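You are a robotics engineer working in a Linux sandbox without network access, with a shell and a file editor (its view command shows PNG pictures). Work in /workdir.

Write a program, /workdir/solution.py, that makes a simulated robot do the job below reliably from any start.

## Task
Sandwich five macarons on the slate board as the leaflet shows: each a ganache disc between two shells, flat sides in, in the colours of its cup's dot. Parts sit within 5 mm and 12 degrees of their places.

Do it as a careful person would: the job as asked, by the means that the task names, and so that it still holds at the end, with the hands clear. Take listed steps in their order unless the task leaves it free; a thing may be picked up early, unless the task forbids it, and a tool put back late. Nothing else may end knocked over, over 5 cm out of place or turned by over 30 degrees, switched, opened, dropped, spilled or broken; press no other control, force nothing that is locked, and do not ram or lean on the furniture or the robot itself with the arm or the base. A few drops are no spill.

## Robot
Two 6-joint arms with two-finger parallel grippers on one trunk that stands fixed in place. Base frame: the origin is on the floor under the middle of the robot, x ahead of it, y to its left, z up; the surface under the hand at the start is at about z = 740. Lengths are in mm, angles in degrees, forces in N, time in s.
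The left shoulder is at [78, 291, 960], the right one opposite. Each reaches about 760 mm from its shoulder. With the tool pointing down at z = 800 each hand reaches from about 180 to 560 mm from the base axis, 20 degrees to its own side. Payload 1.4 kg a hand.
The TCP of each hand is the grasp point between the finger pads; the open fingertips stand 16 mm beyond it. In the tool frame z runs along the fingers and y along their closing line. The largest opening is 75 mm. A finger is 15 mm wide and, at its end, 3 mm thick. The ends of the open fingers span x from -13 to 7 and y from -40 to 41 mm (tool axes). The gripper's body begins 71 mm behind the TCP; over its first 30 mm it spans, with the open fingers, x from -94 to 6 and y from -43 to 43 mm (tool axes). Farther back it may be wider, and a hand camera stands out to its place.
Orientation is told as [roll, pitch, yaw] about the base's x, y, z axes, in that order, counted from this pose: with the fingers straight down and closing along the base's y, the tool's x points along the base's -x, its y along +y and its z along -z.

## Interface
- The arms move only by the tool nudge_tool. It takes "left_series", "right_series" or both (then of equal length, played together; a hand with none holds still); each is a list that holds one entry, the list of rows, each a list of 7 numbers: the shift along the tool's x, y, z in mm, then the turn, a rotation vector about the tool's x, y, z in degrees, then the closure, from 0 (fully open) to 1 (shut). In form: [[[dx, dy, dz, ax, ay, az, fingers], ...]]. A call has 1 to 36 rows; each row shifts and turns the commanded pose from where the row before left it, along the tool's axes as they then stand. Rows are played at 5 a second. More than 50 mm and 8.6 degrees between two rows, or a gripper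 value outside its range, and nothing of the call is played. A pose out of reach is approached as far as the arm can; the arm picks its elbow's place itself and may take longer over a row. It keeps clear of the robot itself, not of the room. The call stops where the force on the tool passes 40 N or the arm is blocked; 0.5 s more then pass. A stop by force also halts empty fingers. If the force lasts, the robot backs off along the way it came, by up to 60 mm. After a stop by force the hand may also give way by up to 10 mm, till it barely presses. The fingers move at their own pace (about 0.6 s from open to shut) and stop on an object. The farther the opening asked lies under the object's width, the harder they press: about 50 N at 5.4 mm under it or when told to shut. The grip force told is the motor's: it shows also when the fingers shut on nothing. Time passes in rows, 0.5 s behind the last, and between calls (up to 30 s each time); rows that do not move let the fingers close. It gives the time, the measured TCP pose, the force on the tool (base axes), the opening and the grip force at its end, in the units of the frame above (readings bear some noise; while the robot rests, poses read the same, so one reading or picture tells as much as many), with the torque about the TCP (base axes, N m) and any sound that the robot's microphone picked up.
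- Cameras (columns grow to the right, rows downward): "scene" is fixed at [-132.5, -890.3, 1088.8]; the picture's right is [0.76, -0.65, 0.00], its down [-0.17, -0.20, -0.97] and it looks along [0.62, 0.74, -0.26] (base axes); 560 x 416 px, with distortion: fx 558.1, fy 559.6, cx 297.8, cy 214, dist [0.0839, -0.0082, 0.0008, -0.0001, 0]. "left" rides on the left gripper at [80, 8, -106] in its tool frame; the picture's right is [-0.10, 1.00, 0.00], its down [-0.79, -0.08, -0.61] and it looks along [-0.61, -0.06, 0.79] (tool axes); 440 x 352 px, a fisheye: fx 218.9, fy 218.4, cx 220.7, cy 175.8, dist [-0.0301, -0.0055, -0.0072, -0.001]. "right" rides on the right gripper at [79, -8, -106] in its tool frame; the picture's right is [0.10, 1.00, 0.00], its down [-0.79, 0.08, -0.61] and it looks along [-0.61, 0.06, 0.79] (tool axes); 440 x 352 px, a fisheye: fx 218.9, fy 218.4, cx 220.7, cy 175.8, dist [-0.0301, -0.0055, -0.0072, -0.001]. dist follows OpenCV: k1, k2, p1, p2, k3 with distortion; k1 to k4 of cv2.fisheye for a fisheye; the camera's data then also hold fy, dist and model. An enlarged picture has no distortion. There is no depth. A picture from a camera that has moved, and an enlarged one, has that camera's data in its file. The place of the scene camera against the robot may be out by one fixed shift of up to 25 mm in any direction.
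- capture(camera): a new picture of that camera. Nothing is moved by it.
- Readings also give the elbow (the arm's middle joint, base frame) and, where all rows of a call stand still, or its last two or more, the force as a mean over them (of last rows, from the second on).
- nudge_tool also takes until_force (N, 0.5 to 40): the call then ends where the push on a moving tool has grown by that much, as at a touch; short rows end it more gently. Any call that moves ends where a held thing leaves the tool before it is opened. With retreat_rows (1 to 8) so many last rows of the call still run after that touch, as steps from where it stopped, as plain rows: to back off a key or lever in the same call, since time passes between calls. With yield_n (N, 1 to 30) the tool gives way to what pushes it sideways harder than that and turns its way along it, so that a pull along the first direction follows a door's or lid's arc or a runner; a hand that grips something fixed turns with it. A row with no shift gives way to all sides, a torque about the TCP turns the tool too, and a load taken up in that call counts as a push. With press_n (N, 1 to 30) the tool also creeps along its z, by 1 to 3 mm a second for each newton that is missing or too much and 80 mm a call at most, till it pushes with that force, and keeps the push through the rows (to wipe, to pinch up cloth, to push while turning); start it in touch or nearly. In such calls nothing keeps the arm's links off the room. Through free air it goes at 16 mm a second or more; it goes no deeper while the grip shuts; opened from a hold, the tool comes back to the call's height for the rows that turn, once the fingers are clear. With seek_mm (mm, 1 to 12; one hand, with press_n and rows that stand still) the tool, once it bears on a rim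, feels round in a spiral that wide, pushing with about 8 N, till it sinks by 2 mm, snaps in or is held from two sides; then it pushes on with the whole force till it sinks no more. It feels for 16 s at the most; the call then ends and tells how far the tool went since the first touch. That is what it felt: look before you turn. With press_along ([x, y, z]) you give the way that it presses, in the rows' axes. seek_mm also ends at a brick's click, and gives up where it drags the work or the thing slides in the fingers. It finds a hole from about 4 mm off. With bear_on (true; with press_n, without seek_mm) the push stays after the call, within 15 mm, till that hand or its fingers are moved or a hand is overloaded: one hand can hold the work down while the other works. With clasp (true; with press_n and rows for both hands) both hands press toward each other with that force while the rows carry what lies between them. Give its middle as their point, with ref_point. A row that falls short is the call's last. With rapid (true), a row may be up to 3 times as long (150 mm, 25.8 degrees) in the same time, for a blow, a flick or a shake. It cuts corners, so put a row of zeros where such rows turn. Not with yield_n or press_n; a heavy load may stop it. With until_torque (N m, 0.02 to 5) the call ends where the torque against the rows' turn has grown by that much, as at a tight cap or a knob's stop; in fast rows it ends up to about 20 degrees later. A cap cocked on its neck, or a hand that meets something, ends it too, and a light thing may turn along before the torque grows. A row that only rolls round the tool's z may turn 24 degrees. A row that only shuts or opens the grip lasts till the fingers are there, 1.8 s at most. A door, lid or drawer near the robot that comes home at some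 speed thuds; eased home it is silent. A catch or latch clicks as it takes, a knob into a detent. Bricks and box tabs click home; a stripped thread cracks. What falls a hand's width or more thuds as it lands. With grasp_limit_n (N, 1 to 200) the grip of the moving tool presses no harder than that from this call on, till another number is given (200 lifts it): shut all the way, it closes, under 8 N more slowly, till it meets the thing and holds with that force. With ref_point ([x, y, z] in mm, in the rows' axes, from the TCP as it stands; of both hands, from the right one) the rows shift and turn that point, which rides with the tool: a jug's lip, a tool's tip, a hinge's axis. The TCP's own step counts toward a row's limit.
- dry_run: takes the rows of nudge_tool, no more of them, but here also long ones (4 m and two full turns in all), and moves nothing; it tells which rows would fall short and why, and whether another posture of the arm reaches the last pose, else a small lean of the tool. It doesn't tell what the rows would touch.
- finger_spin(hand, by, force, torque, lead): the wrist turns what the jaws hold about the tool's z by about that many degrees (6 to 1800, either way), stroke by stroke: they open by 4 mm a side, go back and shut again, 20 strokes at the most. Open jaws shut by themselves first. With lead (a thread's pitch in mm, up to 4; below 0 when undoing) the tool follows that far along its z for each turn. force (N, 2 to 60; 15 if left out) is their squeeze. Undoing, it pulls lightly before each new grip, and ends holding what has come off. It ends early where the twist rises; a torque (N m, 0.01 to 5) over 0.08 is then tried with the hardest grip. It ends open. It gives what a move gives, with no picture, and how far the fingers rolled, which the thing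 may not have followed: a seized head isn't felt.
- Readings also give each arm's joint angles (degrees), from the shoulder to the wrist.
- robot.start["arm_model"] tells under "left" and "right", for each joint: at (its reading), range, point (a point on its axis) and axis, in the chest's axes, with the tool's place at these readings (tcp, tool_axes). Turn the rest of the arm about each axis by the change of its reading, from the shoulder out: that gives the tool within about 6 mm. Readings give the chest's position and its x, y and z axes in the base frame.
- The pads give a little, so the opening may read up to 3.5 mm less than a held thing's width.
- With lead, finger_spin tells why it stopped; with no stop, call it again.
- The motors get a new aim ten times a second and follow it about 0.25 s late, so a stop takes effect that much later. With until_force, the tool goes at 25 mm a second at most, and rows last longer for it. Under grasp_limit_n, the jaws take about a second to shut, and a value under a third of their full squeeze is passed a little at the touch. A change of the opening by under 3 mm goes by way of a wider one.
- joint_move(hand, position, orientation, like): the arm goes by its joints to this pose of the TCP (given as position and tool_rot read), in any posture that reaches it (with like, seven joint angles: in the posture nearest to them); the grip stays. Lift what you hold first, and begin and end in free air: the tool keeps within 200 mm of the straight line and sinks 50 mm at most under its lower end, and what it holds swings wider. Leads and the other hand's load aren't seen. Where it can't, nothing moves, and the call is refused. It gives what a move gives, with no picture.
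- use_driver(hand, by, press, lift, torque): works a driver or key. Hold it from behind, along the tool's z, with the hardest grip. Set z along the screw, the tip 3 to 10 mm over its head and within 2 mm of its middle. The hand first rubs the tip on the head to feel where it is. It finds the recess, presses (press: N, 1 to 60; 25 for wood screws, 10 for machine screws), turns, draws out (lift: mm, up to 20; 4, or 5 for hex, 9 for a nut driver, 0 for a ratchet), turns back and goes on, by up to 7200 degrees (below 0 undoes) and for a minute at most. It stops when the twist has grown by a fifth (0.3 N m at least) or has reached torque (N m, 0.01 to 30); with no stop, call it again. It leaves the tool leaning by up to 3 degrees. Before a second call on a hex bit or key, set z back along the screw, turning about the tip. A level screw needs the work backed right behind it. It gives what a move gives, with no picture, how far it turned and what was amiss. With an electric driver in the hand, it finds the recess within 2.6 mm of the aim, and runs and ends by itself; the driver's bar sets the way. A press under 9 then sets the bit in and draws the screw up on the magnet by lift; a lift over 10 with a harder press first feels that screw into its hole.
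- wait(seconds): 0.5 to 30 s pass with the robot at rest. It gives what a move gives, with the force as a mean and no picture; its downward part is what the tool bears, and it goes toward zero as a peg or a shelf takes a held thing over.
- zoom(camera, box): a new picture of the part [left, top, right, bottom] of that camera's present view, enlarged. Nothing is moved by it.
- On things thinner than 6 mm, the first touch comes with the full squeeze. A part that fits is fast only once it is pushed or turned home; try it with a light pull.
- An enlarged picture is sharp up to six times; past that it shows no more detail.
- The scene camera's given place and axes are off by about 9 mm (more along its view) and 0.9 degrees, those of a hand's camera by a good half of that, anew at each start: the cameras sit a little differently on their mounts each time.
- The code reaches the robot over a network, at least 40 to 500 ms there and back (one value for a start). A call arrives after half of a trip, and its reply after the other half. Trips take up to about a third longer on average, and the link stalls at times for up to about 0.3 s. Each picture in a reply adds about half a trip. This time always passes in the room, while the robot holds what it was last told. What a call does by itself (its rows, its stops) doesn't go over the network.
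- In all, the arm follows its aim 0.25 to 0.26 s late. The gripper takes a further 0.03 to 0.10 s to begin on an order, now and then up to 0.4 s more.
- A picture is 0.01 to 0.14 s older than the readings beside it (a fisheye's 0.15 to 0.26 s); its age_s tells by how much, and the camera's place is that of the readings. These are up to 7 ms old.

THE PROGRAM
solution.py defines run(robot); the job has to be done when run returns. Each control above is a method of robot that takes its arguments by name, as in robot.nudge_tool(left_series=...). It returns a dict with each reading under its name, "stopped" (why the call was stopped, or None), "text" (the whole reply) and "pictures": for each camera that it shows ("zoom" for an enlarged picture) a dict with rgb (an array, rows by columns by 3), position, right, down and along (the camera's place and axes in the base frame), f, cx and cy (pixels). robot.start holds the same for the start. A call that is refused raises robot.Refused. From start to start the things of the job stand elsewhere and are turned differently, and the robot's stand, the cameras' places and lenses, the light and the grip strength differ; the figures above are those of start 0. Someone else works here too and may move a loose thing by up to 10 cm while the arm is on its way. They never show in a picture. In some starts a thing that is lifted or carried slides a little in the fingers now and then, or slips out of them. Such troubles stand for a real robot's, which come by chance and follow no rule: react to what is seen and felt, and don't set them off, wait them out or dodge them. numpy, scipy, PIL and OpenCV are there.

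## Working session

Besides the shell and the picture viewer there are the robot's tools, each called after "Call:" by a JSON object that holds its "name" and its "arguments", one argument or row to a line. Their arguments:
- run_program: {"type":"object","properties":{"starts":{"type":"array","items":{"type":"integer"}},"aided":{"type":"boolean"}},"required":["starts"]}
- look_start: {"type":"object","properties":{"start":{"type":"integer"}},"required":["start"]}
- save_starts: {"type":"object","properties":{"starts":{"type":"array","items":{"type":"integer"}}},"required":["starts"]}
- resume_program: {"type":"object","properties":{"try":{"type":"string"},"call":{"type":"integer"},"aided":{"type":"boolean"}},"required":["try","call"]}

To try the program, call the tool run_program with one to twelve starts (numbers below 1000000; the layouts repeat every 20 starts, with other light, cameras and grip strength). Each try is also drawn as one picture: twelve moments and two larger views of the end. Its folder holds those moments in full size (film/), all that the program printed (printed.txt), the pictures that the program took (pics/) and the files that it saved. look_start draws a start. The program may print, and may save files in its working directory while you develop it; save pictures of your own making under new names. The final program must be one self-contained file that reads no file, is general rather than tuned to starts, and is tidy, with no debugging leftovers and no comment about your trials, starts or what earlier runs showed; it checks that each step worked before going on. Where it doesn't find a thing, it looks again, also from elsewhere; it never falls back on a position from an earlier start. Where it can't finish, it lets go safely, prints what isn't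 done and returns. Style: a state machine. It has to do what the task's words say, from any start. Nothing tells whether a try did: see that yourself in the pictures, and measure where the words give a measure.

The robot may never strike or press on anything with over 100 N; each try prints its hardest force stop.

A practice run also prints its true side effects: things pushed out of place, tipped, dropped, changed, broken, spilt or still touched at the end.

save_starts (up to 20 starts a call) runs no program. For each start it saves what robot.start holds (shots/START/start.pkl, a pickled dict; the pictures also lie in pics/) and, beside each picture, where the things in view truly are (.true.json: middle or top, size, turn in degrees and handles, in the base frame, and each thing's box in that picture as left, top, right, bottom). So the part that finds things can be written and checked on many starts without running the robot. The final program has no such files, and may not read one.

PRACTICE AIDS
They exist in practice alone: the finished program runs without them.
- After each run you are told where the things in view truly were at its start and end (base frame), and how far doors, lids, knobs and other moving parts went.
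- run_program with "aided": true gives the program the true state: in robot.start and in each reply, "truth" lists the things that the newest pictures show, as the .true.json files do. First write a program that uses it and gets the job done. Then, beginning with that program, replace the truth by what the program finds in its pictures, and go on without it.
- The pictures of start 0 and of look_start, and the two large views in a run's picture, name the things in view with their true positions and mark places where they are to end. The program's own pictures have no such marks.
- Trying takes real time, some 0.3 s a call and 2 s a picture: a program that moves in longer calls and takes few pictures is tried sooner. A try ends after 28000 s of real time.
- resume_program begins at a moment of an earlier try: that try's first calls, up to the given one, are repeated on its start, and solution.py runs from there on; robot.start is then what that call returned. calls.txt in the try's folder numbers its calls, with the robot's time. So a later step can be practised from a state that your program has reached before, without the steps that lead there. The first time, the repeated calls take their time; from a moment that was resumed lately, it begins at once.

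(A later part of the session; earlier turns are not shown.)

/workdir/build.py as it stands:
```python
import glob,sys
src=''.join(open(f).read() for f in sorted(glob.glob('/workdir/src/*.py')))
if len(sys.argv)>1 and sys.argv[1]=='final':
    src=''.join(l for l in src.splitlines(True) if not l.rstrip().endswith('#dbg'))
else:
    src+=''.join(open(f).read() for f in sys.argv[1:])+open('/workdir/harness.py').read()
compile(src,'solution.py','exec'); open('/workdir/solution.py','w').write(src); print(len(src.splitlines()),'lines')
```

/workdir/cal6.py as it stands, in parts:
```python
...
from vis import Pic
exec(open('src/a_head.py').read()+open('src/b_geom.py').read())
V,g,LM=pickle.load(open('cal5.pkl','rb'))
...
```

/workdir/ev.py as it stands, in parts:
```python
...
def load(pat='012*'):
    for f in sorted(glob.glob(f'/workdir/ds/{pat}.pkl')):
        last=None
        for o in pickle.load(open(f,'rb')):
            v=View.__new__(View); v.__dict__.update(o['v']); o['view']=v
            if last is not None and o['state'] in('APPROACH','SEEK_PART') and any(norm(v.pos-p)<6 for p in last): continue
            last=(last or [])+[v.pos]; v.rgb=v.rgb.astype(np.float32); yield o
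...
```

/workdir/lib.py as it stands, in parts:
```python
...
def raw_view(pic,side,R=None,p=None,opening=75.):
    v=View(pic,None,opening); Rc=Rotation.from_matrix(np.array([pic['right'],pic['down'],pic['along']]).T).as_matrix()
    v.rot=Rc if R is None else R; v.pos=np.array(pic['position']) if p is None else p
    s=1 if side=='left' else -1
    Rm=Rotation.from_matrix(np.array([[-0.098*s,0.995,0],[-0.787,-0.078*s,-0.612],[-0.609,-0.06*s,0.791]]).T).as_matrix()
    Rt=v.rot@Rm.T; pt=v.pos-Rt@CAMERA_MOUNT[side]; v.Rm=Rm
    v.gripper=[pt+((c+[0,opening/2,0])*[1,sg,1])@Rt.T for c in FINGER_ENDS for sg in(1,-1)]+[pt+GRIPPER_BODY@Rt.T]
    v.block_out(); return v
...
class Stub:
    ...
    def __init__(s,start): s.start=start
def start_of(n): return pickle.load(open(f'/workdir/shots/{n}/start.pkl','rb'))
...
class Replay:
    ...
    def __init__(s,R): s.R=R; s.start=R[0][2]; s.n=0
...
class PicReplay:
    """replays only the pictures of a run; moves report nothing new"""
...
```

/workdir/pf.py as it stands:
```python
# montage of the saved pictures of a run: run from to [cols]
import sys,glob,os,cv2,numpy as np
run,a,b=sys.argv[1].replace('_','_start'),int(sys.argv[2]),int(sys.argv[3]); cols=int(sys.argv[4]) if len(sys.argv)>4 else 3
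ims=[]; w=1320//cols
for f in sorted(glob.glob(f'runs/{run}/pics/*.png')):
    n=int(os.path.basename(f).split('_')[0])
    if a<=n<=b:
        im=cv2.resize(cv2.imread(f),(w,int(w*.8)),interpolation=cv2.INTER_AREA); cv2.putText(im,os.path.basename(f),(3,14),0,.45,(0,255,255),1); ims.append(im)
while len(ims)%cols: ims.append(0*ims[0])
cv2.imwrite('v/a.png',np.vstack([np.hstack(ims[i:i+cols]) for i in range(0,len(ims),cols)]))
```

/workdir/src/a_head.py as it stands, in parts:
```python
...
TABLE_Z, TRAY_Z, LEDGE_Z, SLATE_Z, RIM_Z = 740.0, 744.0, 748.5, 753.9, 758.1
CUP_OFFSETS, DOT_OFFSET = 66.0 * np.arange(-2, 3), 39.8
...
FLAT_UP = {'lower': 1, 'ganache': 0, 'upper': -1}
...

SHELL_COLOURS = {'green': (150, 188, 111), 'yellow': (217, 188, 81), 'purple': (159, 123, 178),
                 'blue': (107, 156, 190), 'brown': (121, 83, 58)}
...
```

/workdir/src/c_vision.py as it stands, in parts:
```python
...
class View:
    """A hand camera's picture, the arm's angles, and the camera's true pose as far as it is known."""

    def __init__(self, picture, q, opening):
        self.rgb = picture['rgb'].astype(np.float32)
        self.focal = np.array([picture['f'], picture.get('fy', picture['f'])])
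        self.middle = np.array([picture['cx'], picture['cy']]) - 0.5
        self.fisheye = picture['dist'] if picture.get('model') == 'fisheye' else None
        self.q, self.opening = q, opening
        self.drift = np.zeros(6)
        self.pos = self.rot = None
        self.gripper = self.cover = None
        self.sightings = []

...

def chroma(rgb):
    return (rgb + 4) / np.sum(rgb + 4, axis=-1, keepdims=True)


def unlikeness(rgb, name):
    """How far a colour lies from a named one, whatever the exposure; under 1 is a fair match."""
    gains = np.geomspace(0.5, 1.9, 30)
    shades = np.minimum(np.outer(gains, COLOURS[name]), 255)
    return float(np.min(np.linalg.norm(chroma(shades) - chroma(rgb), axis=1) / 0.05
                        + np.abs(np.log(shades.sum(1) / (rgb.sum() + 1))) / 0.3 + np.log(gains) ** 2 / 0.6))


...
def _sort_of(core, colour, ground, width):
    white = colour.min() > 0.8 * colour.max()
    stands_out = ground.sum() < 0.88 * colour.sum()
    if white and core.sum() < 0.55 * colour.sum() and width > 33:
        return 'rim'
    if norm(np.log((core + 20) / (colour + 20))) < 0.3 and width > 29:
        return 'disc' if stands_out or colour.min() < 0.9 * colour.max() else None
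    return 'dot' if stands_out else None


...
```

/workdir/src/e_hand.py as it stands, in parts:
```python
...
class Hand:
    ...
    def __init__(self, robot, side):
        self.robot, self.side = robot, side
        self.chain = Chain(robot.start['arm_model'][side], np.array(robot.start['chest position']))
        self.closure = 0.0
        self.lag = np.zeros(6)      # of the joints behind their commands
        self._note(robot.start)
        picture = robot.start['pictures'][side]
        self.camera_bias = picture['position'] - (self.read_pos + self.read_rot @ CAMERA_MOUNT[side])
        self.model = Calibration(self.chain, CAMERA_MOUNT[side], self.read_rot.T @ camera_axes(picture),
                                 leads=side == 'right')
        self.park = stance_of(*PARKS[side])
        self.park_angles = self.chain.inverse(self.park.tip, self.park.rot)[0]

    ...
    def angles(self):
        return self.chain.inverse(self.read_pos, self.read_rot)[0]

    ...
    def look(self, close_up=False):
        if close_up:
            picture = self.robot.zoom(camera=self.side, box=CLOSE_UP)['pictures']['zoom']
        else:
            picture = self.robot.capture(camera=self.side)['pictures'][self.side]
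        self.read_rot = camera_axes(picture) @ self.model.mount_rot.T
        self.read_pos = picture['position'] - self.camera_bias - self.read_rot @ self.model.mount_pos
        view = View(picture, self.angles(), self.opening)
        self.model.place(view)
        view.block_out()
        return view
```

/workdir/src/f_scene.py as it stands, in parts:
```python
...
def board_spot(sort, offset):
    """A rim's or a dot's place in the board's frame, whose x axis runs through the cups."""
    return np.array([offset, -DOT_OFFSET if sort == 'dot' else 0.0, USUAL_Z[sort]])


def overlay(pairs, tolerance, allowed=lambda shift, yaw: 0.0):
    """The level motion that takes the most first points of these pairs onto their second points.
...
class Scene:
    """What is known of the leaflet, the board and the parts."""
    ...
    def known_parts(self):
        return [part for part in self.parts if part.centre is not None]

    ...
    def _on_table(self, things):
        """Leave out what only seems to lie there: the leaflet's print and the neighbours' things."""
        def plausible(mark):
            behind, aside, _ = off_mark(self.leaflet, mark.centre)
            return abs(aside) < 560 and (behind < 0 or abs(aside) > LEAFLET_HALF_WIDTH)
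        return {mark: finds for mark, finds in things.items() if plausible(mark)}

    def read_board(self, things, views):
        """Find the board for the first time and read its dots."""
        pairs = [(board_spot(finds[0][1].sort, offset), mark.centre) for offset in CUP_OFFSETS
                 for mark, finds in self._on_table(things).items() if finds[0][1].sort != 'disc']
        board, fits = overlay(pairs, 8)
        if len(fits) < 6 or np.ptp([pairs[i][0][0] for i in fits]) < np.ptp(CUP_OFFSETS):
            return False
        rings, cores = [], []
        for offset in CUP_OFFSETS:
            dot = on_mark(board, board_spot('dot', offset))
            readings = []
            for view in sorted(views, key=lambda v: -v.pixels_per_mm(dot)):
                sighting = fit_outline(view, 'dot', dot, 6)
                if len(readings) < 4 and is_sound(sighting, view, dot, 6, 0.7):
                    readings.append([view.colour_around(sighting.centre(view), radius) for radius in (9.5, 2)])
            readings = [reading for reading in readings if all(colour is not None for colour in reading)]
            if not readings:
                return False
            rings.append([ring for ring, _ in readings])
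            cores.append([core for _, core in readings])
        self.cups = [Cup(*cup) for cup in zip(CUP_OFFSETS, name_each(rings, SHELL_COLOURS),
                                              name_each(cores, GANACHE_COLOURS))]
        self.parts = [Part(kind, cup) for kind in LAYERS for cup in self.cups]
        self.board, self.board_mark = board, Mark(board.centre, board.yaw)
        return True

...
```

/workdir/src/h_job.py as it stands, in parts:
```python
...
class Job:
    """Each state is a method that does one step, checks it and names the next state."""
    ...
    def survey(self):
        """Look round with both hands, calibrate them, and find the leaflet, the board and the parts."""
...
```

```bash
cd /workdir && python3 - <<'EOF'
p='src/a_head.py'; s=open(p).read()
s=s.replace("SHELL_COLOURS = {'green'","PAPER_WHITE = np.array([1.017, 1.0, 0.938])     # in the light for which these colours hold\nSHELL_COLOURS = {'green'")
open(p,'w').write(s)
p='src/c_vision.py'; s=open(p).read()
s=s.replace("""    def __init__(self, picture, q, opening):
        self.rgb = picture['rgb'].astype(np.float32)
""","""    def __init__(self, picture, q, opening, gains):
        self.rgb = np.minimum(picture['rgb'] * gains, 255).astype(np.float32)
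""")
s=s.replace("""def chroma(rgb):""",'''def white_balance(rgb):
    """Gains that take away a camera's colour cast, judged by the brightest of the pale pixels in a picture."""
    pixels = rgb.reshape(-1, 3) + 1.0
    pale = pixels[(pixels.max(1) < 250) & (pixels.min(1) > 0.6 * pixels.max(1))]
    bright = pale[pale.sum(1) >= np.percentile(pale.sum(1), 90)]
    gains = PAPER_WHITE / np.median(bright / bright[:, 1:2], 0)
    return gains / gains.min()


def chroma(rgb):''')
s=s.replace("white = colour.min() > 0.8 * colour.max()","white = colour.min() > 0.76 * colour.max()")
open(p,'w').write(s)
p='src/e_hand.py'; s=open(p).read()
s=s.replace("""        self.camera_bias = picture""","""        self.gains = white_balance(picture['rgb'])
        self.camera_bias = picture""")
s=s.replace("View(picture, self.angles(), self.opening)","View(picture, self.angles(), self.opening, self.gains)")
open(p,'w').write(s)
p='src/f_scene.py'; s=open(p).read()
old=s[s.index("        pairs = [(board_spot(finds[0][1].sort, offset), mark.centre) for offset in CUP_OFFSETS"):s.index("        rings, cores = [], []")]
new='''        pairs = [(board_spot(finds[0][1].sort, offset), mark.centre) for offset in CUP_OFFSETS
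                 for mark, finds in self._on_table(things).items() if finds[0][1].sort != 'disc']
        board, fits = overlay(pairs, 8)
        spots = {tuple(pairs[i][0]) for i in fits}
        rims = sum(z == RIM_Z for _, _, z in spots)
        if min(rims, len(spots) - rims) < 3 or np.ptp([x for x, _, _ in spots]) < np.ptp(CUP_OFFSETS):
            return False
'''
s=s.replace(old,new)
s=s.replace('"""Find the board for the first time and read its dots."""','"""Find the board for the first time, by both its rims and its dots, and read the dots."""')
open(p,'w').write(s)
p='lib.py'; s=open(p).read()
s=s.replace("v=View(pic,None,opening)","v=View(pic,None,opening,1)")
open(p,'w').write(s)
EOF
cat ev.py | cut -c1-240
cat > t76.py <<'EOF'
# survey replay from saved pictures: board, parts against truth
from lib import *
import lib
def start_for(run):
    st=int(run.split('start')[1])
    for d in sorted(glob.glob(f'runs/*_start{st}/rec.pkl'))[::-1]:
        s=pickle.load(open(d,'rb'))[2]; return s
    return start_of(st) if os.path.exists(f'shots/{st}') else None
if os.environ.get('NOWB'): white_balance=lambda rgb:np.ones(3)
rb=Scene.read_board; info={}
def spy(s,things,views):
    T=s._on_table(things); info['n']=[sum(f[0][1].sort==k for f in T.values()) for k in('rim','dot','disc')]
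    info['f']=[sum(b.sort==k for f in T.values() for v,b in f) for k in('rim','dot','disc')]
    return rb(s,things,views)
Scene.read_board=spy
for run in sys.argv[1:]:
    st=start_for(run)
    if st is None: continue
    job=Job(PicReplay(run,st)); info.clear()
    try: r=job.survey()
    except AssertionError as e: print(run,'diverged'); continue
    sc=job.scene; P=sc.known_parts()
    u=[unlikeness(p.colour,p.name) for p in P]
    side=[FLAT_UP[p.kind]*p.flat for p in P if p.kind!='ganache']
    print(run,r.name,info.get('n'),info.get('f'),len(P),'unlike %.2f %.2f'%(np.mean(u),np.max(u)) if P else '',''.join(c.shell[:2]+c.ganache[:1]+' ' for c in sc.cups),'yaw %.0f'%sc.board.yaw if sc.board else '',flush=True)
EOF
R=$(ls runs | grep -E '^(018|021|023|024)'); A=$(echo $R | tr ' ' '\n' | awk 'NR%2'); B=$(echo $R | tr ' ' '\n' | awk 'NR%2==0'); export OMP_NUM_THREADS=1 OPENBLAS_NUM_THREADS=1; (python3 t76.py $A > v/wb_a.txt 2>&1 & python3 t76.py $B > v/wb_b.txt 2>&1; wait); sort v/wb_?.txt
```

```text
from lib import *
import glob,os
def load(pat='012*'):
    for f in sorted(glob.glob(f'/workdir/ds/{pat}.pkl')):
        last=None
        for o in pickle.load(open(f,'rb')):
            v=View.__new__(View); v.__dict__.update(o['v']); o['view']=v
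            if last is not None and o['state'] in('APPROACH','SEEK_PART') and any(norm(v.pos-p)<6 for p in last): continue
            last=(last or [])+[v.pos]; v.rgb=v.rgb.astype(np.float32); yield o
def crop(v,c,size=120,r=32):
    p=v.pixels(c); s=size/2/(r*v.pixels_per_mm(c))
    M=np.array([[-s,0,size/2+s*p[0]],[0,-s,size/2+s*p[1]]])
    return cv2.warpAffine(v.rgb[...,::-1].astype(np.uint8),M,(size,size),flags=cv2.INTER_CUBIC),lambda q:q@M[:,:2].T+M[:,2]
def label(im,t,y=10): cv2.putText(im,t,(2,y),0,.36,(255,255,255),2); cv2.putText(im,t,(2,y),0,.36,(0,0,0),1)
def sheet(ims,cols=10,name='v/a.png'):
    while len(ims)%cols: ims.append(0*ims[0])
    cv2.imwrite(name,np.vstack([np.hstack(ims[i:i+cols]) for i in range(0,len(ims),cols)]))
def cases(pat='012*'):
    for o in load(pat):
        v=o['view']; tip=o['pose'][0]
        if v.fisheye is not None or o['refs']<2 and o['run'].endswith('15'): continue
        v.block_out([(k,c) for k,_,c,_ in o['T'] if k in LAYERS])
        for k,n,c,t in o['T']:
            if k not in LAYERS or v.shows(v.ring(c,20),v.level(c)).mean()<.6 or gap(c,tip)>85: continue
            held=o['state'] in('AIM','CLOSE_IN','SET_DOWN') and norm(c-tip)<11 and o['target'][0]==n
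            if not held and any(gap(c,d)<15 and 3<d[2]-c[2]<22 and kk in LAYERS for kk,_,d,_ in o['T']): continue
            yield o,v,k,n,c,t,('held' if held and o['state']!='SET_DOWN' else 'rest' if held else 'tray' if c[2]<752 else 'stack')
if __name__=='__main__':
    rng=np.random.default_rng(0); S={}; ims=[]
    for o,v,k,n,c,t,w in cases(sys.argv[2] if len(sys.argv)>2 else '012*'):
        g=c+np.r_[rng.normal(0,1.3,2),0]; s=fit_outline(v,k,g,5); s=s if k!='lower' or w!='stack' or s and s.agreement>.85 else fit_outline(v,k,g,5,6); el=np.degrees(np.arctan2(v.pos[2]-c[2],gap(v.pos,c)))
        why='none' if s is None else ('' if s.share>.33 and s.agreement>.65 else 'agr') if w in('held','rest') else 'agr' if s.agreement<LEAST_AGREEMENT else 'snd' if not is_sound(s,v,g,5,.45) else 'col' if not looks_like(s.colour,n) else '
        key=(w,k if k!='ganache' else n,'' if el>28 else 'graze','tilted' if t>3 else ''); e=None
        if not why:
            f=heading(bearing(c-v.pos)); e=s.centre_at(v,c[2])[0]-c; e=np.array([e@f,e@np.cross(UP,f),s.centre(v)[2]-c[2]])
        S.setdefault(key,[]).append((why,e))
        if (why or norm(e[:2])>2.5) and sys.argv[1:] and any(a in ' '.join(key) for a in sys.argv[1].split(',')):
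            im,f=crop(v,c,160)
            if s: [cv2.circle(im,tuple(int(a) for a in p),0,(255,0,255),1) for p in f(outline(v,FACES[k],s.centre(v))[1])]
            label(im,'%s:%d %s t%d e%d'%(o['run'][9:],o['n'],why or 'off%.1f'%norm(e[:2]),t,el)); label(im,'%s %s '%(w,k[0])+('%.2f %.2f z%.1f'%(s.share,s.agreement,s.centre(v)[2]-c[2]) if s else ''),155); ims.append(im)
    for key in sorted(S):
        E=np.array([e for w,e in S[key] if not w]).reshape(-1,3)
        print(' '.join(key).ljust(22),len(S[key]),dict(Counter(w for w,e in S[key] if w)),*((E.mean(0).round(1),E.std(0).round(1)) if len(E) else ()))
    if ims: print(len(ims)); sheet(ims[::len(ims)//48+1],8)
018_start40 CHOOSE [5, 5, 15] [34, 33, 133] 15 unlike 0.21 0.42 grc yem puv brc blr  yaw -107
018_start43 CHOOSE [5, 5, 15] [30, 30, 121] 15 unlike 0.20 0.41 grc yem puv brc blr  yaw 83
018_start46 CHOOSE [5, 5, 15] [36, 45, 143] 15 unlike 0.26 0.42 grc yem puv brc blr  yaw 107
018_start48 CHOOSE [5, 5, 17] [35, 34, 114] 15 unlike 0.27 1.54 grc yem puv brc blr  yaw -72
018_start49 CHOOSE [5, 5, 15] [34, 38, 145] 15 unlike 0.28 0.83 grc yem puv brc blr  yaw -106
018_start51 CHOOSE [5, 5, 16] [36, 34, 113] 15 unlike 0.23 0.68 grc yem puv brc blr  yaw -78
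018_start52 CHOOSE [5, 5, 15] [31, 38, 129] 15 unlike 0.39 1.22 grc yem puv brc blr  yaw -87
018_start53 CHOOSE [5, 5, 16] [37, 34, 102] 15 unlike 0.20 0.53 grc yem puv brc blr  yaw -87
018_start54 SURVEY None None 0   
018_start55 CHOOSE [5, 5, 16] [40, 34, 144] 15 unlike 0.23 0.56 grc yem puv brc blr  yaw -91
018_start56 CHOOSE [5, 5, 15] [29, 38, 130] 15 unlike 0.39 1.53 grc yem puv brc blr  yaw -98
018_start8 CHOOSE [5, 5, 15] [34, 33, 109] 15 unlike 0.48 3.00 grc yem puv brc blr  yaw -72
021_start100 CHOOSE [5, 5, 18] [35, 37, 143] 15 unlike 0.23 0.71 grc yem puv brc blr  yaw -107
021_start101 CHOOSE [5, 5, 15] [43, 43, 117] 15 unlike 0.20 0.85 grc yem puv brc blr  yaw -91
021_start102 CHOOSE [5, 5, 16] [39, 41, 118] 15 unlike 0.23 0.85 grc yem puv brc blr  yaw -85
021_start103 CHOOSE [5, 5, 15] [28, 32, 127] 15 unlike 0.21 0.57 grc yem puv brc blr  yaw 83
021_start104 CHOOSE [5, 5, 16] [39, 40, 124] 15 unlike 0.15 0.26 grc yem puv brc blr  yaw -84
021_start105 CHOOSE [5, 5, 16] [43, 40, 129] 15 unlike 0.16 0.22 grc yem puv brc blr  yaw -91
021_start106 CHOOSE [5, 5, 15] [35, 46, 150] 15 unlike 0.18 0.56 grc yem puv brc blr  yaw 107
021_start107 CHOOSE [5, 5, 15] [35, 36, 135] 15 unlike 0.23 0.55 grc yem puv brc blr  yaw -82
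021_start108 CHOOSE [5, 5, 16] [32, 35, 112] 15 unlike 0.27 1.27 grc yem puv brc blr  yaw -72
021_start109 CHOOSE [5, 5, 16] [34, 30, 142] 15 unlike 0.35 1.20 grc yem puv brc blr  yaw -106
021_start110 CHOOSE [5, 5, 16] [37, 43, 114] 15 unlike 0.27 0.68 grc yem puv brc blr  yaw -94
021_start111 CHOOSE [5, 5, 15] [33, 37, 118] 15 unlike 0.23 1.04 grc yem puv brc blr  yaw -78
023_start122 CHOOSE [5, 5, 16] [40, 41, 124] 15 unlike 0.21 0.78 grc yem puv brc blr  yaw -85
023_start124 SURVEY None None 0   
023_start125 CHOOSE [5, 5, 18] [43, 41, 133] 15 unlike 0.22 0.39 grc yem puv brc blr  yaw -91
023_start131 CHOOSE [5, 5, 15] [37, 36, 115] 15 unlike 0.19 0.33 grc yem puv brc blr  yaw -78
023_start132 CHOOSE [5, 5, 15] [40, 42, 142] 15 unlike 0.28 1.12 grc yem puv brc blr  yaw -87
023_start133 CHOOSE [5, 5, 15] [32, 36, 105] 15 unlike 0.33 1.11 grc yem puv brc blr  yaw -88
023_start134 CHOOSE [5, 5, 15] [36, 41, 138] 15 unlike 0.25 0.70 grc yem puv brc blr  yaw -79
023_start135 CHOOSE [5, 5, 15] [37, 34, 140] 15 unlike 0.21 0.49 grc yem puv brc blr  yaw -91
023_start138 CHOOSE [5, 5, 16] [35, 35, 118] 15 unlike 0.20 0.85 grc yem puv brc blr  yaw -83
023_start139 CHOOSE [5, 5, 15] [37, 36, 106] 15 unlike 0.20 0.64 grc yem puv brc blr  yaw -76
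024_start200 CHOOSE [5, 5, 15] [33, 35, 135] 15 unlike 0.25 0.80 grc yem puv brc blr  yaw -107
024_start201 CHOOSE [5, 5, 15] [37, 41, 123] 15 unlike 0.24 0.88 grc yem puv brc blr  yaw -91
024_start202 CHOOSE [5, 5, 16] [43, 40, 117] 15 unlike 0.25 0.55 grc yem puv brc blr  yaw -85
024_start203 CHOOSE [5, 5, 15] [28, 27, 119] 15 unlike 0.19 0.40 grc yem puv brc blr  yaw 83
024_start204 CHOOSE [5, 5, 15] [40, 37, 117] 15 unlike 0.18 0.36 grc yem puv brc blr  yaw -84
024_start205 CHOOSE [5, 5, 17] [43, 39, 130] 15 unlike 0.18 0.30 grc yem puv brc blr  yaw -91
024_start206 CHOOSE [5, 5, 17] [37, 43, 152] 15 unlike 0.35 0.65 grc yem puv brc blr  yaw 107
024_start207 CHOOSE [5, 5, 16] [40, 34, 141] 15 unlike 0.21 0.34 grc yem puv brc blr  yaw -82
024_start208 CHOOSE [5, 5, 16] [32, 35, 114] 15 unlike 0.27 1.37 grc yem puv brc blr  yaw -71
024_start209 CHOOSE [5, 5, 16] [33, 30, 142] 15 unlike 0.25 0.77 grc yem puv brc blr  yaw -106
024_start210 CHOOSE [5, 5, 15] [40, 42, 107] 15 unlike 0.24 0.57 grc yem puv brc blr  yaw -94
```

```bash
cd /workdir && grep -n "gains" src/*.py | cut -c1-140 && grep -n TIP_HEIGHT src/a_head.py && grep -c "== SURVEY" runs/018_start54/log.txt runs/023_start124/log.txt; grep -h "^leaflet" runs/018_start54/log.txt runs/023_start124/log.txt; grep -h "^leaflet" runs/02[356]*/log.txt | cut -c1-24 | tr '\n' ';'; python3 pf.py 023_124 1 14 3
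```

```text
src/a_head.py:5:things and calibrate the arms against them; every grasp and every placing is
src/c_vision.py:8:    def __init__(self, picture, q, opening, gains):
src/c_vision.py:9:        self.rgb = np.minimum(picture['rgb'] * gains, 255).astype(np.float32)
src/c_vision.py:96:    gains = PAPER_WHITE / np.median(bright / bright[:, 1:2], 0)
src/c_vision.py:97:    return gains / gains.min()
src/c_vision.py:106:    gains = np.geomspace(0.5, 1.9, 30)
src/c_vision.py:107:    shades = np.minimum(np.outer(gains, COLOURS[name]), 255)
src/c_vision.py:109:                        + np.abs(np.log(shades.sum(1) / (rgb.sum() + 1))) / 0.3 + np.log(gains) ** 2 / 0.6))
src/e_hand.py:38:        self.gains = white_balance(picture['rgb'])
src/e_hand.py:130:        view = View(picture, self.angles(), self.opening, self.gains)
src/f_scene.py:41:        """Weigh what this picture tells of a shell's upper side against what was thought of it."""
src/f_scene.py:196:        """How much speaks against this being that part.  Glare pales some colours, so the best one counts most."""
src/f_scene.py:421:        """Guards against taking one cup for its neighbour."""
src/h_job.py:146:        """Weigh where the part is seen in the fingers against where it was thought to be; gives the sighting."""
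95:TIP_HEIGHT = {'lower': 5.5, 'ganache': 3.0, 'upper': 0.5}
runs/018_start54/log.txt:2
runs/023_start124/log.txt:2
leaflet ('0.90 0.64', array([ 531. , -203.9,    0. ]), 2.0)
leaflet ('0.92 0.49', array([ 530., -211.,    0.]), 0.0)
leaflet ('0.93 0.48', array([ 533., -208.,    0.]), 0.0)
leaflet ('0.70 0.41', array([ 503.6, -166.2,    0. ]), -4.0)
leaflet ('0.84 0.39', array([ 497.6, -165.8,    0. ]), -4.0)
leaflet ('0.95 0.38', array([ 488.4, -168.2,    0. ]), -4.0)
leaflet ('0.84 0.46', ar;leaflet ('0.90 0.41', ar;leaflet ('0.70 0.41', ar;leaflet ('0.84 0.39', ar;leaflet ('0.95 0.38', ar;leaflet ('0.88 0.37', ar;leaflet ('0.93 0.39', ar;leaflet ('0.84 0.30', ar;leaflet ('0.89 0.23', ar;leaflet ('0.91 0.33', ar;leaflet ('0.92 0.29', ar;leaflet ('0.96 0.34', ar;leaflet ('0.94 0.40', ar;leaflet ('0.91 0.57', ar;leaflet ('0.92 0.50', ar;leaflet ('0.70 0.55', ar;leaflet ('0.87 0.56', ar;leaflet ('0.81 0.38', ar;leaflet ('0.93 0.30', ar;leaflet ('0.95 0.37', ar;leaflet ('0.93 0.38', ar;leaflet ('0.91 0.36', ar;leaflet ('0.94 0.36', ar;leaflet ('0.64 0.46', ar;leaflet ('0.69 0.49', ar;leaflet ('0.78 0.48', ar;leaflet ('0.87 0.46', ar;leaflet ('0.94 0.44', ar;leaflet ('0.91 0.36', ar;leaflet ('0.93 0.38', ar;leaflet ('0.88 0.36', ar;leaflet ('0.93 0.35', ar;
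```

```bash
cd /workdir && python3 - <<'EOF'
s=open('ev.py').read()
if 'GAINS' not in s:
    s=s.replace("v.rgb=v.rgb.astype(np.float32); yield o","v.rgb=np.minimum(v.rgb*gains_of(o),255).astype(np.float32); yield o")
    s=s.replace("def load(","GAINS={}\ndef gains_of(o):\n    k=o['run'],o['side']\n    if k not in GAINS: GAINS[k]=1 if os.environ.get('NOWB') else white_balance(cv2.imread('/workdir/runs/%s/pics/000_%s.png'%k)[...,::-1])\n    return GAINS[k]\ndef load(",1)
    open('ev.py','w').write(s)
EOF
export OMP_NUM_THREADS=1 OPENBLAS_NUM_THREADS=1; (NOWB=1 python3 ev.py zzz '01[68]*' > v/e0.txt 2>&1 & python3 ev.py zzz '01[68]*' > v/e1.txt 2>&1; wait); paste -d'\n' v/e0.txt v/e1.txt | grep -v -E "graze|tilted" | cut -c1-120
```

```text
held caramel           47 {'agr': 1} [ 0.8  0.2 -1.1] [0.8 0.5 0.9]
held caramel           47 {'agr': 2} [ 0.9  0.2 -1.1] [0.8 0.5 0.9]
held chocolate         50 {'agr': 2} [ 0.2 -0.1 -0.8] [0.9 0.7 1.1]
held chocolate         50 {'agr': 2} [ 0.2 -0.1 -0.8] [1.  0.7 1.2]
held lower             253 {'agr': 1} [-0.   0.1 -0.6] [1.2 0.7 1. ]
held lower             253 {'agr': 1} [-0.   0.1 -0.6] [1.2 0.7 1. ]
held mango             54 {} [ 0.8  0.  -1.3] [0.8 0.5 0.7]
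held mango             54 {} [ 0.8  0.  -1.3] [0.8 0.5 0.7]
held raspberry         46 {} [ 1.   0.3 -1.4] [0.9 0.6 0.8]
held raspberry         46 {} [ 0.9  0.3 -1.4] [0.9 0.6 0.8]
held upper             321 {'agr': 1} [ 0.  0. -1.] [1.2 0.9 0.9]
held upper             321 {'agr': 2} [ 0.  0. -1.] [1.2 0.9 1. ]
held vanilla           47 {'agr': 3} [-0.2  0.1  0.6] [1.  0.5 1.5]
held vanilla           47 {'agr': 3} [-0.2  0.1  0.6] [1.  0.5 1.6]
rest caramel           26 {} [ 0.1  0.  -0.3] [0.9 0.5 1.2]
rest caramel           26 {} [ 0.1  0.  -0.3] [0.9 0.5 1.2]
rest chocolate         26 {'agr': 2} [-0.1 -0.2  0. ] [0.6 0.8 1.1]
rest chocolate         26 {'agr': 2} [-0.2 -0.1  0. ] [0.6 0.8 1.2]
rest lower             129 {} [ 0.3  0.  -1.3] [0.9 0.5 1. ]
rest lower             129 {} [ 0.3  0.  -1.3] [1.  0.5 1. ]
rest mango             32 {} [ 0.1  0.2 -0.7] [0.9 0.4 1.2]
rest mango             32 {} [ 0.   0.2 -0.6] [0.8 0.4 1.3]
rest raspberry         25 {} [ 0.9  0.3 -1.5] [1.  0.5 1.1]
rest raspberry         25 {} [ 0.9  0.3 -1.5] [1.  0.5 1. ]
rest upper             168 {} [ 0.1  0.  -0.8] [0.9 0.6 1. ]
rest upper             168 {} [ 0.1  0.  -0.8] [0.9 0.6 1. ]
rest vanilla           26 {} [-0.8  0.   1. ] [0.5 0.4 0.9]
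rest vanilla           26 {} [-0.8  0.   1. ] [0.5 0.4 0.9]
stack caramel          243 {'snd': 1} [-0.4 -0.   2. ] [0.7 0.5 1.1]
stack caramel          243 {'snd': 1} [-0.4 -0.   2. ] [0.7 0.5 1.1]
stack chocolate        181 {'agr': 7, 'snd': 1} [-0.  -0.2  0.7] [0.9 0.5 1.9]
stack chocolate        181 {'agr': 7, 'snd': 1} [-0.  -0.2  0.7] [0.9 0.5 2. ]
stack lower            895 {} [0.6 0.1 0.1] [0.8 0.6 1.4]
stack lower            895 {} [0.6 0.1 0.1] [0.8 0.6 1.4]
stack mango            171 {'none': 1, 'agr': 1} [-0.2 -0.4  1.8] [0.8 0.6 1.4]
stack mango            171 {'none': 1, 'agr': 1} [-0.2 -0.4  1.8] [0.8 0.6 1.4]
stack raspberry        77 {} [-0.   0.1  1.5] [0.8 0.5 1. ]
stack raspberry        77 {'agr': 1} [-0.   0.1  1.5] [0.8 0.5 1. ]
stack upper            708 {'snd': 5, 'none': 1, 'agr': 1} [0.1 0.  0.3] [0.7 0.6 1.2]
stack upper            708 {'snd': 5, 'none': 1, 'agr': 1} [0.1 0.  0.3] [0.8 0.6 1.2]
stack vanilla          200 {'agr': 5} [-0.3 -0.2  1.8] [0.9 0.6 1.6]
stack vanilla          200 {'agr': 3} [-0.3 -0.2  1.7] [1.  0.6 1.7]
tray caramel           63 {} [-0.2 -0.1  0.8] [0.3 0.2 1.3]
tray caramel           63 {} [-0.2 -0.1  0.8] [0.3 0.2 1.3]
tray chocolate         48 {'agr': 1} [-0.1  0.5 -0.4] [0.4 0.3 1. ]
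tray chocolate         48 {'agr': 2} [-0.1  0.5 -0.4] [0.4 0.3 1. ]
tray lower             394 {'none': 3} [ 0.1  0.1 -0.2] [0.5 0.4 1. ]
tray lower             394 {'none': 3} [ 0.1  0.1 -0.2] [0.5 0.4 1. ]
tray mango             55 {'col': 1} [0.  0.1 0.9] [0.3 0.2 0.7]
tray mango             55 {'col': 1} [0.  0.1 0.9] [0.3 0.2 0.7]
tray raspberry         107 {} [-0.  -0.   0.1] [0.3 0.3 1. ]
tray raspberry         107 {} [-0.  -0.   0.1] [0.3 0.3 1. ]
tray upper             672 {'snd': 1, 'none': 1} [-0.2  0.1  0.7] [0.5 0.4 1.2]
tray upper             672 {'snd': 1, 'none': 1} [-0.2  0.1  0.7] [0.5 0.4 1.2]
tray vanilla           87 {'snd': 2, 'agr': 1} [0.1 0.3 0.9] [0.4 0.4 2. ]
tray vanilla           87 {'snd': 2, 'agr': 1} [0.1 0.3 0.9] [0.4 0.4 2. ]
```

```bash
cd /workdir && ls && python3 build.py && wc -l solution.py src/*.py && ls runs | tail -20
```

```text
build.py
cal1.py
cal2.py
cal3.py
cal4.py
cal5.pkl
cal5.py
cal6.py
ds
ds2.py
dsl.py
ev.py
exp1.py
exp_base.py
f15.pkl
grasps.pkl
harness.py
kin.py
lib.py
log.txt
mont.py
moves.pkl
old
pf.py
pics
pics.py
pn.py
replay.py
runs
score.py
shots
show.py
solution.py
sp.pkl
src
start0
story.py
t1.py
t10.py
t11.py
t12.py
t13.py
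t14.py
t15.py
t16.py
t17.py
t18.py
t19.py
t2.py
t20.py
t21.py
t22.py
t23.py
t24.py
t25.py
t26.py
t27.py
t28.py
t29.py
t3.py
t30.py
t31.py
t32.py
t33.py
t34.py
t35.py
t36.py
t37.py
t38.py
t39.py
t4.py
t40.py
t41.py
t42.py
t43.py
t44.py
t45.py
t46.py
t47.py
t48.py
t49.py
t5.py
t50.py
t51.py
t52.py
t53.py
t54.py
t55.py
t56.py
t57.py
t58.py
t59.py
t6.py
t60.py
t61.py
t62.py
t63.py
t64.py
t65.py
t66.py
t67.py
t68.py
t69.py
t7.py
t70.py
t71.py
t72.py
t73.py
t74.py
t75.py
t76.py
t8.py
t9.py
tab.py
v
views.pkl
vis.py
x_dry.py
x_fault.py
x_hunt.py
x_lag.py
x_slip.py
1944 lines
  1944 solution.py
   118 src/a_head.py
   102 src/b_geom.py
   385 src/c_vision.py
   135 src/d_calib.py
   133 src/e_hand.py
   425 src/f_scene.py
   165 src/g_plan.py
   445 src/h_job.py
  3852 total
023_start135
023_start138
023_start139
024_start200
024_start201
024_start202
024_start203
024_start204
024_start205
024_start206
024_start207
024_start208
024_start209
024_start210
024_start211
025_start201
025_start203
025_start209
026_start125
026_start201
```

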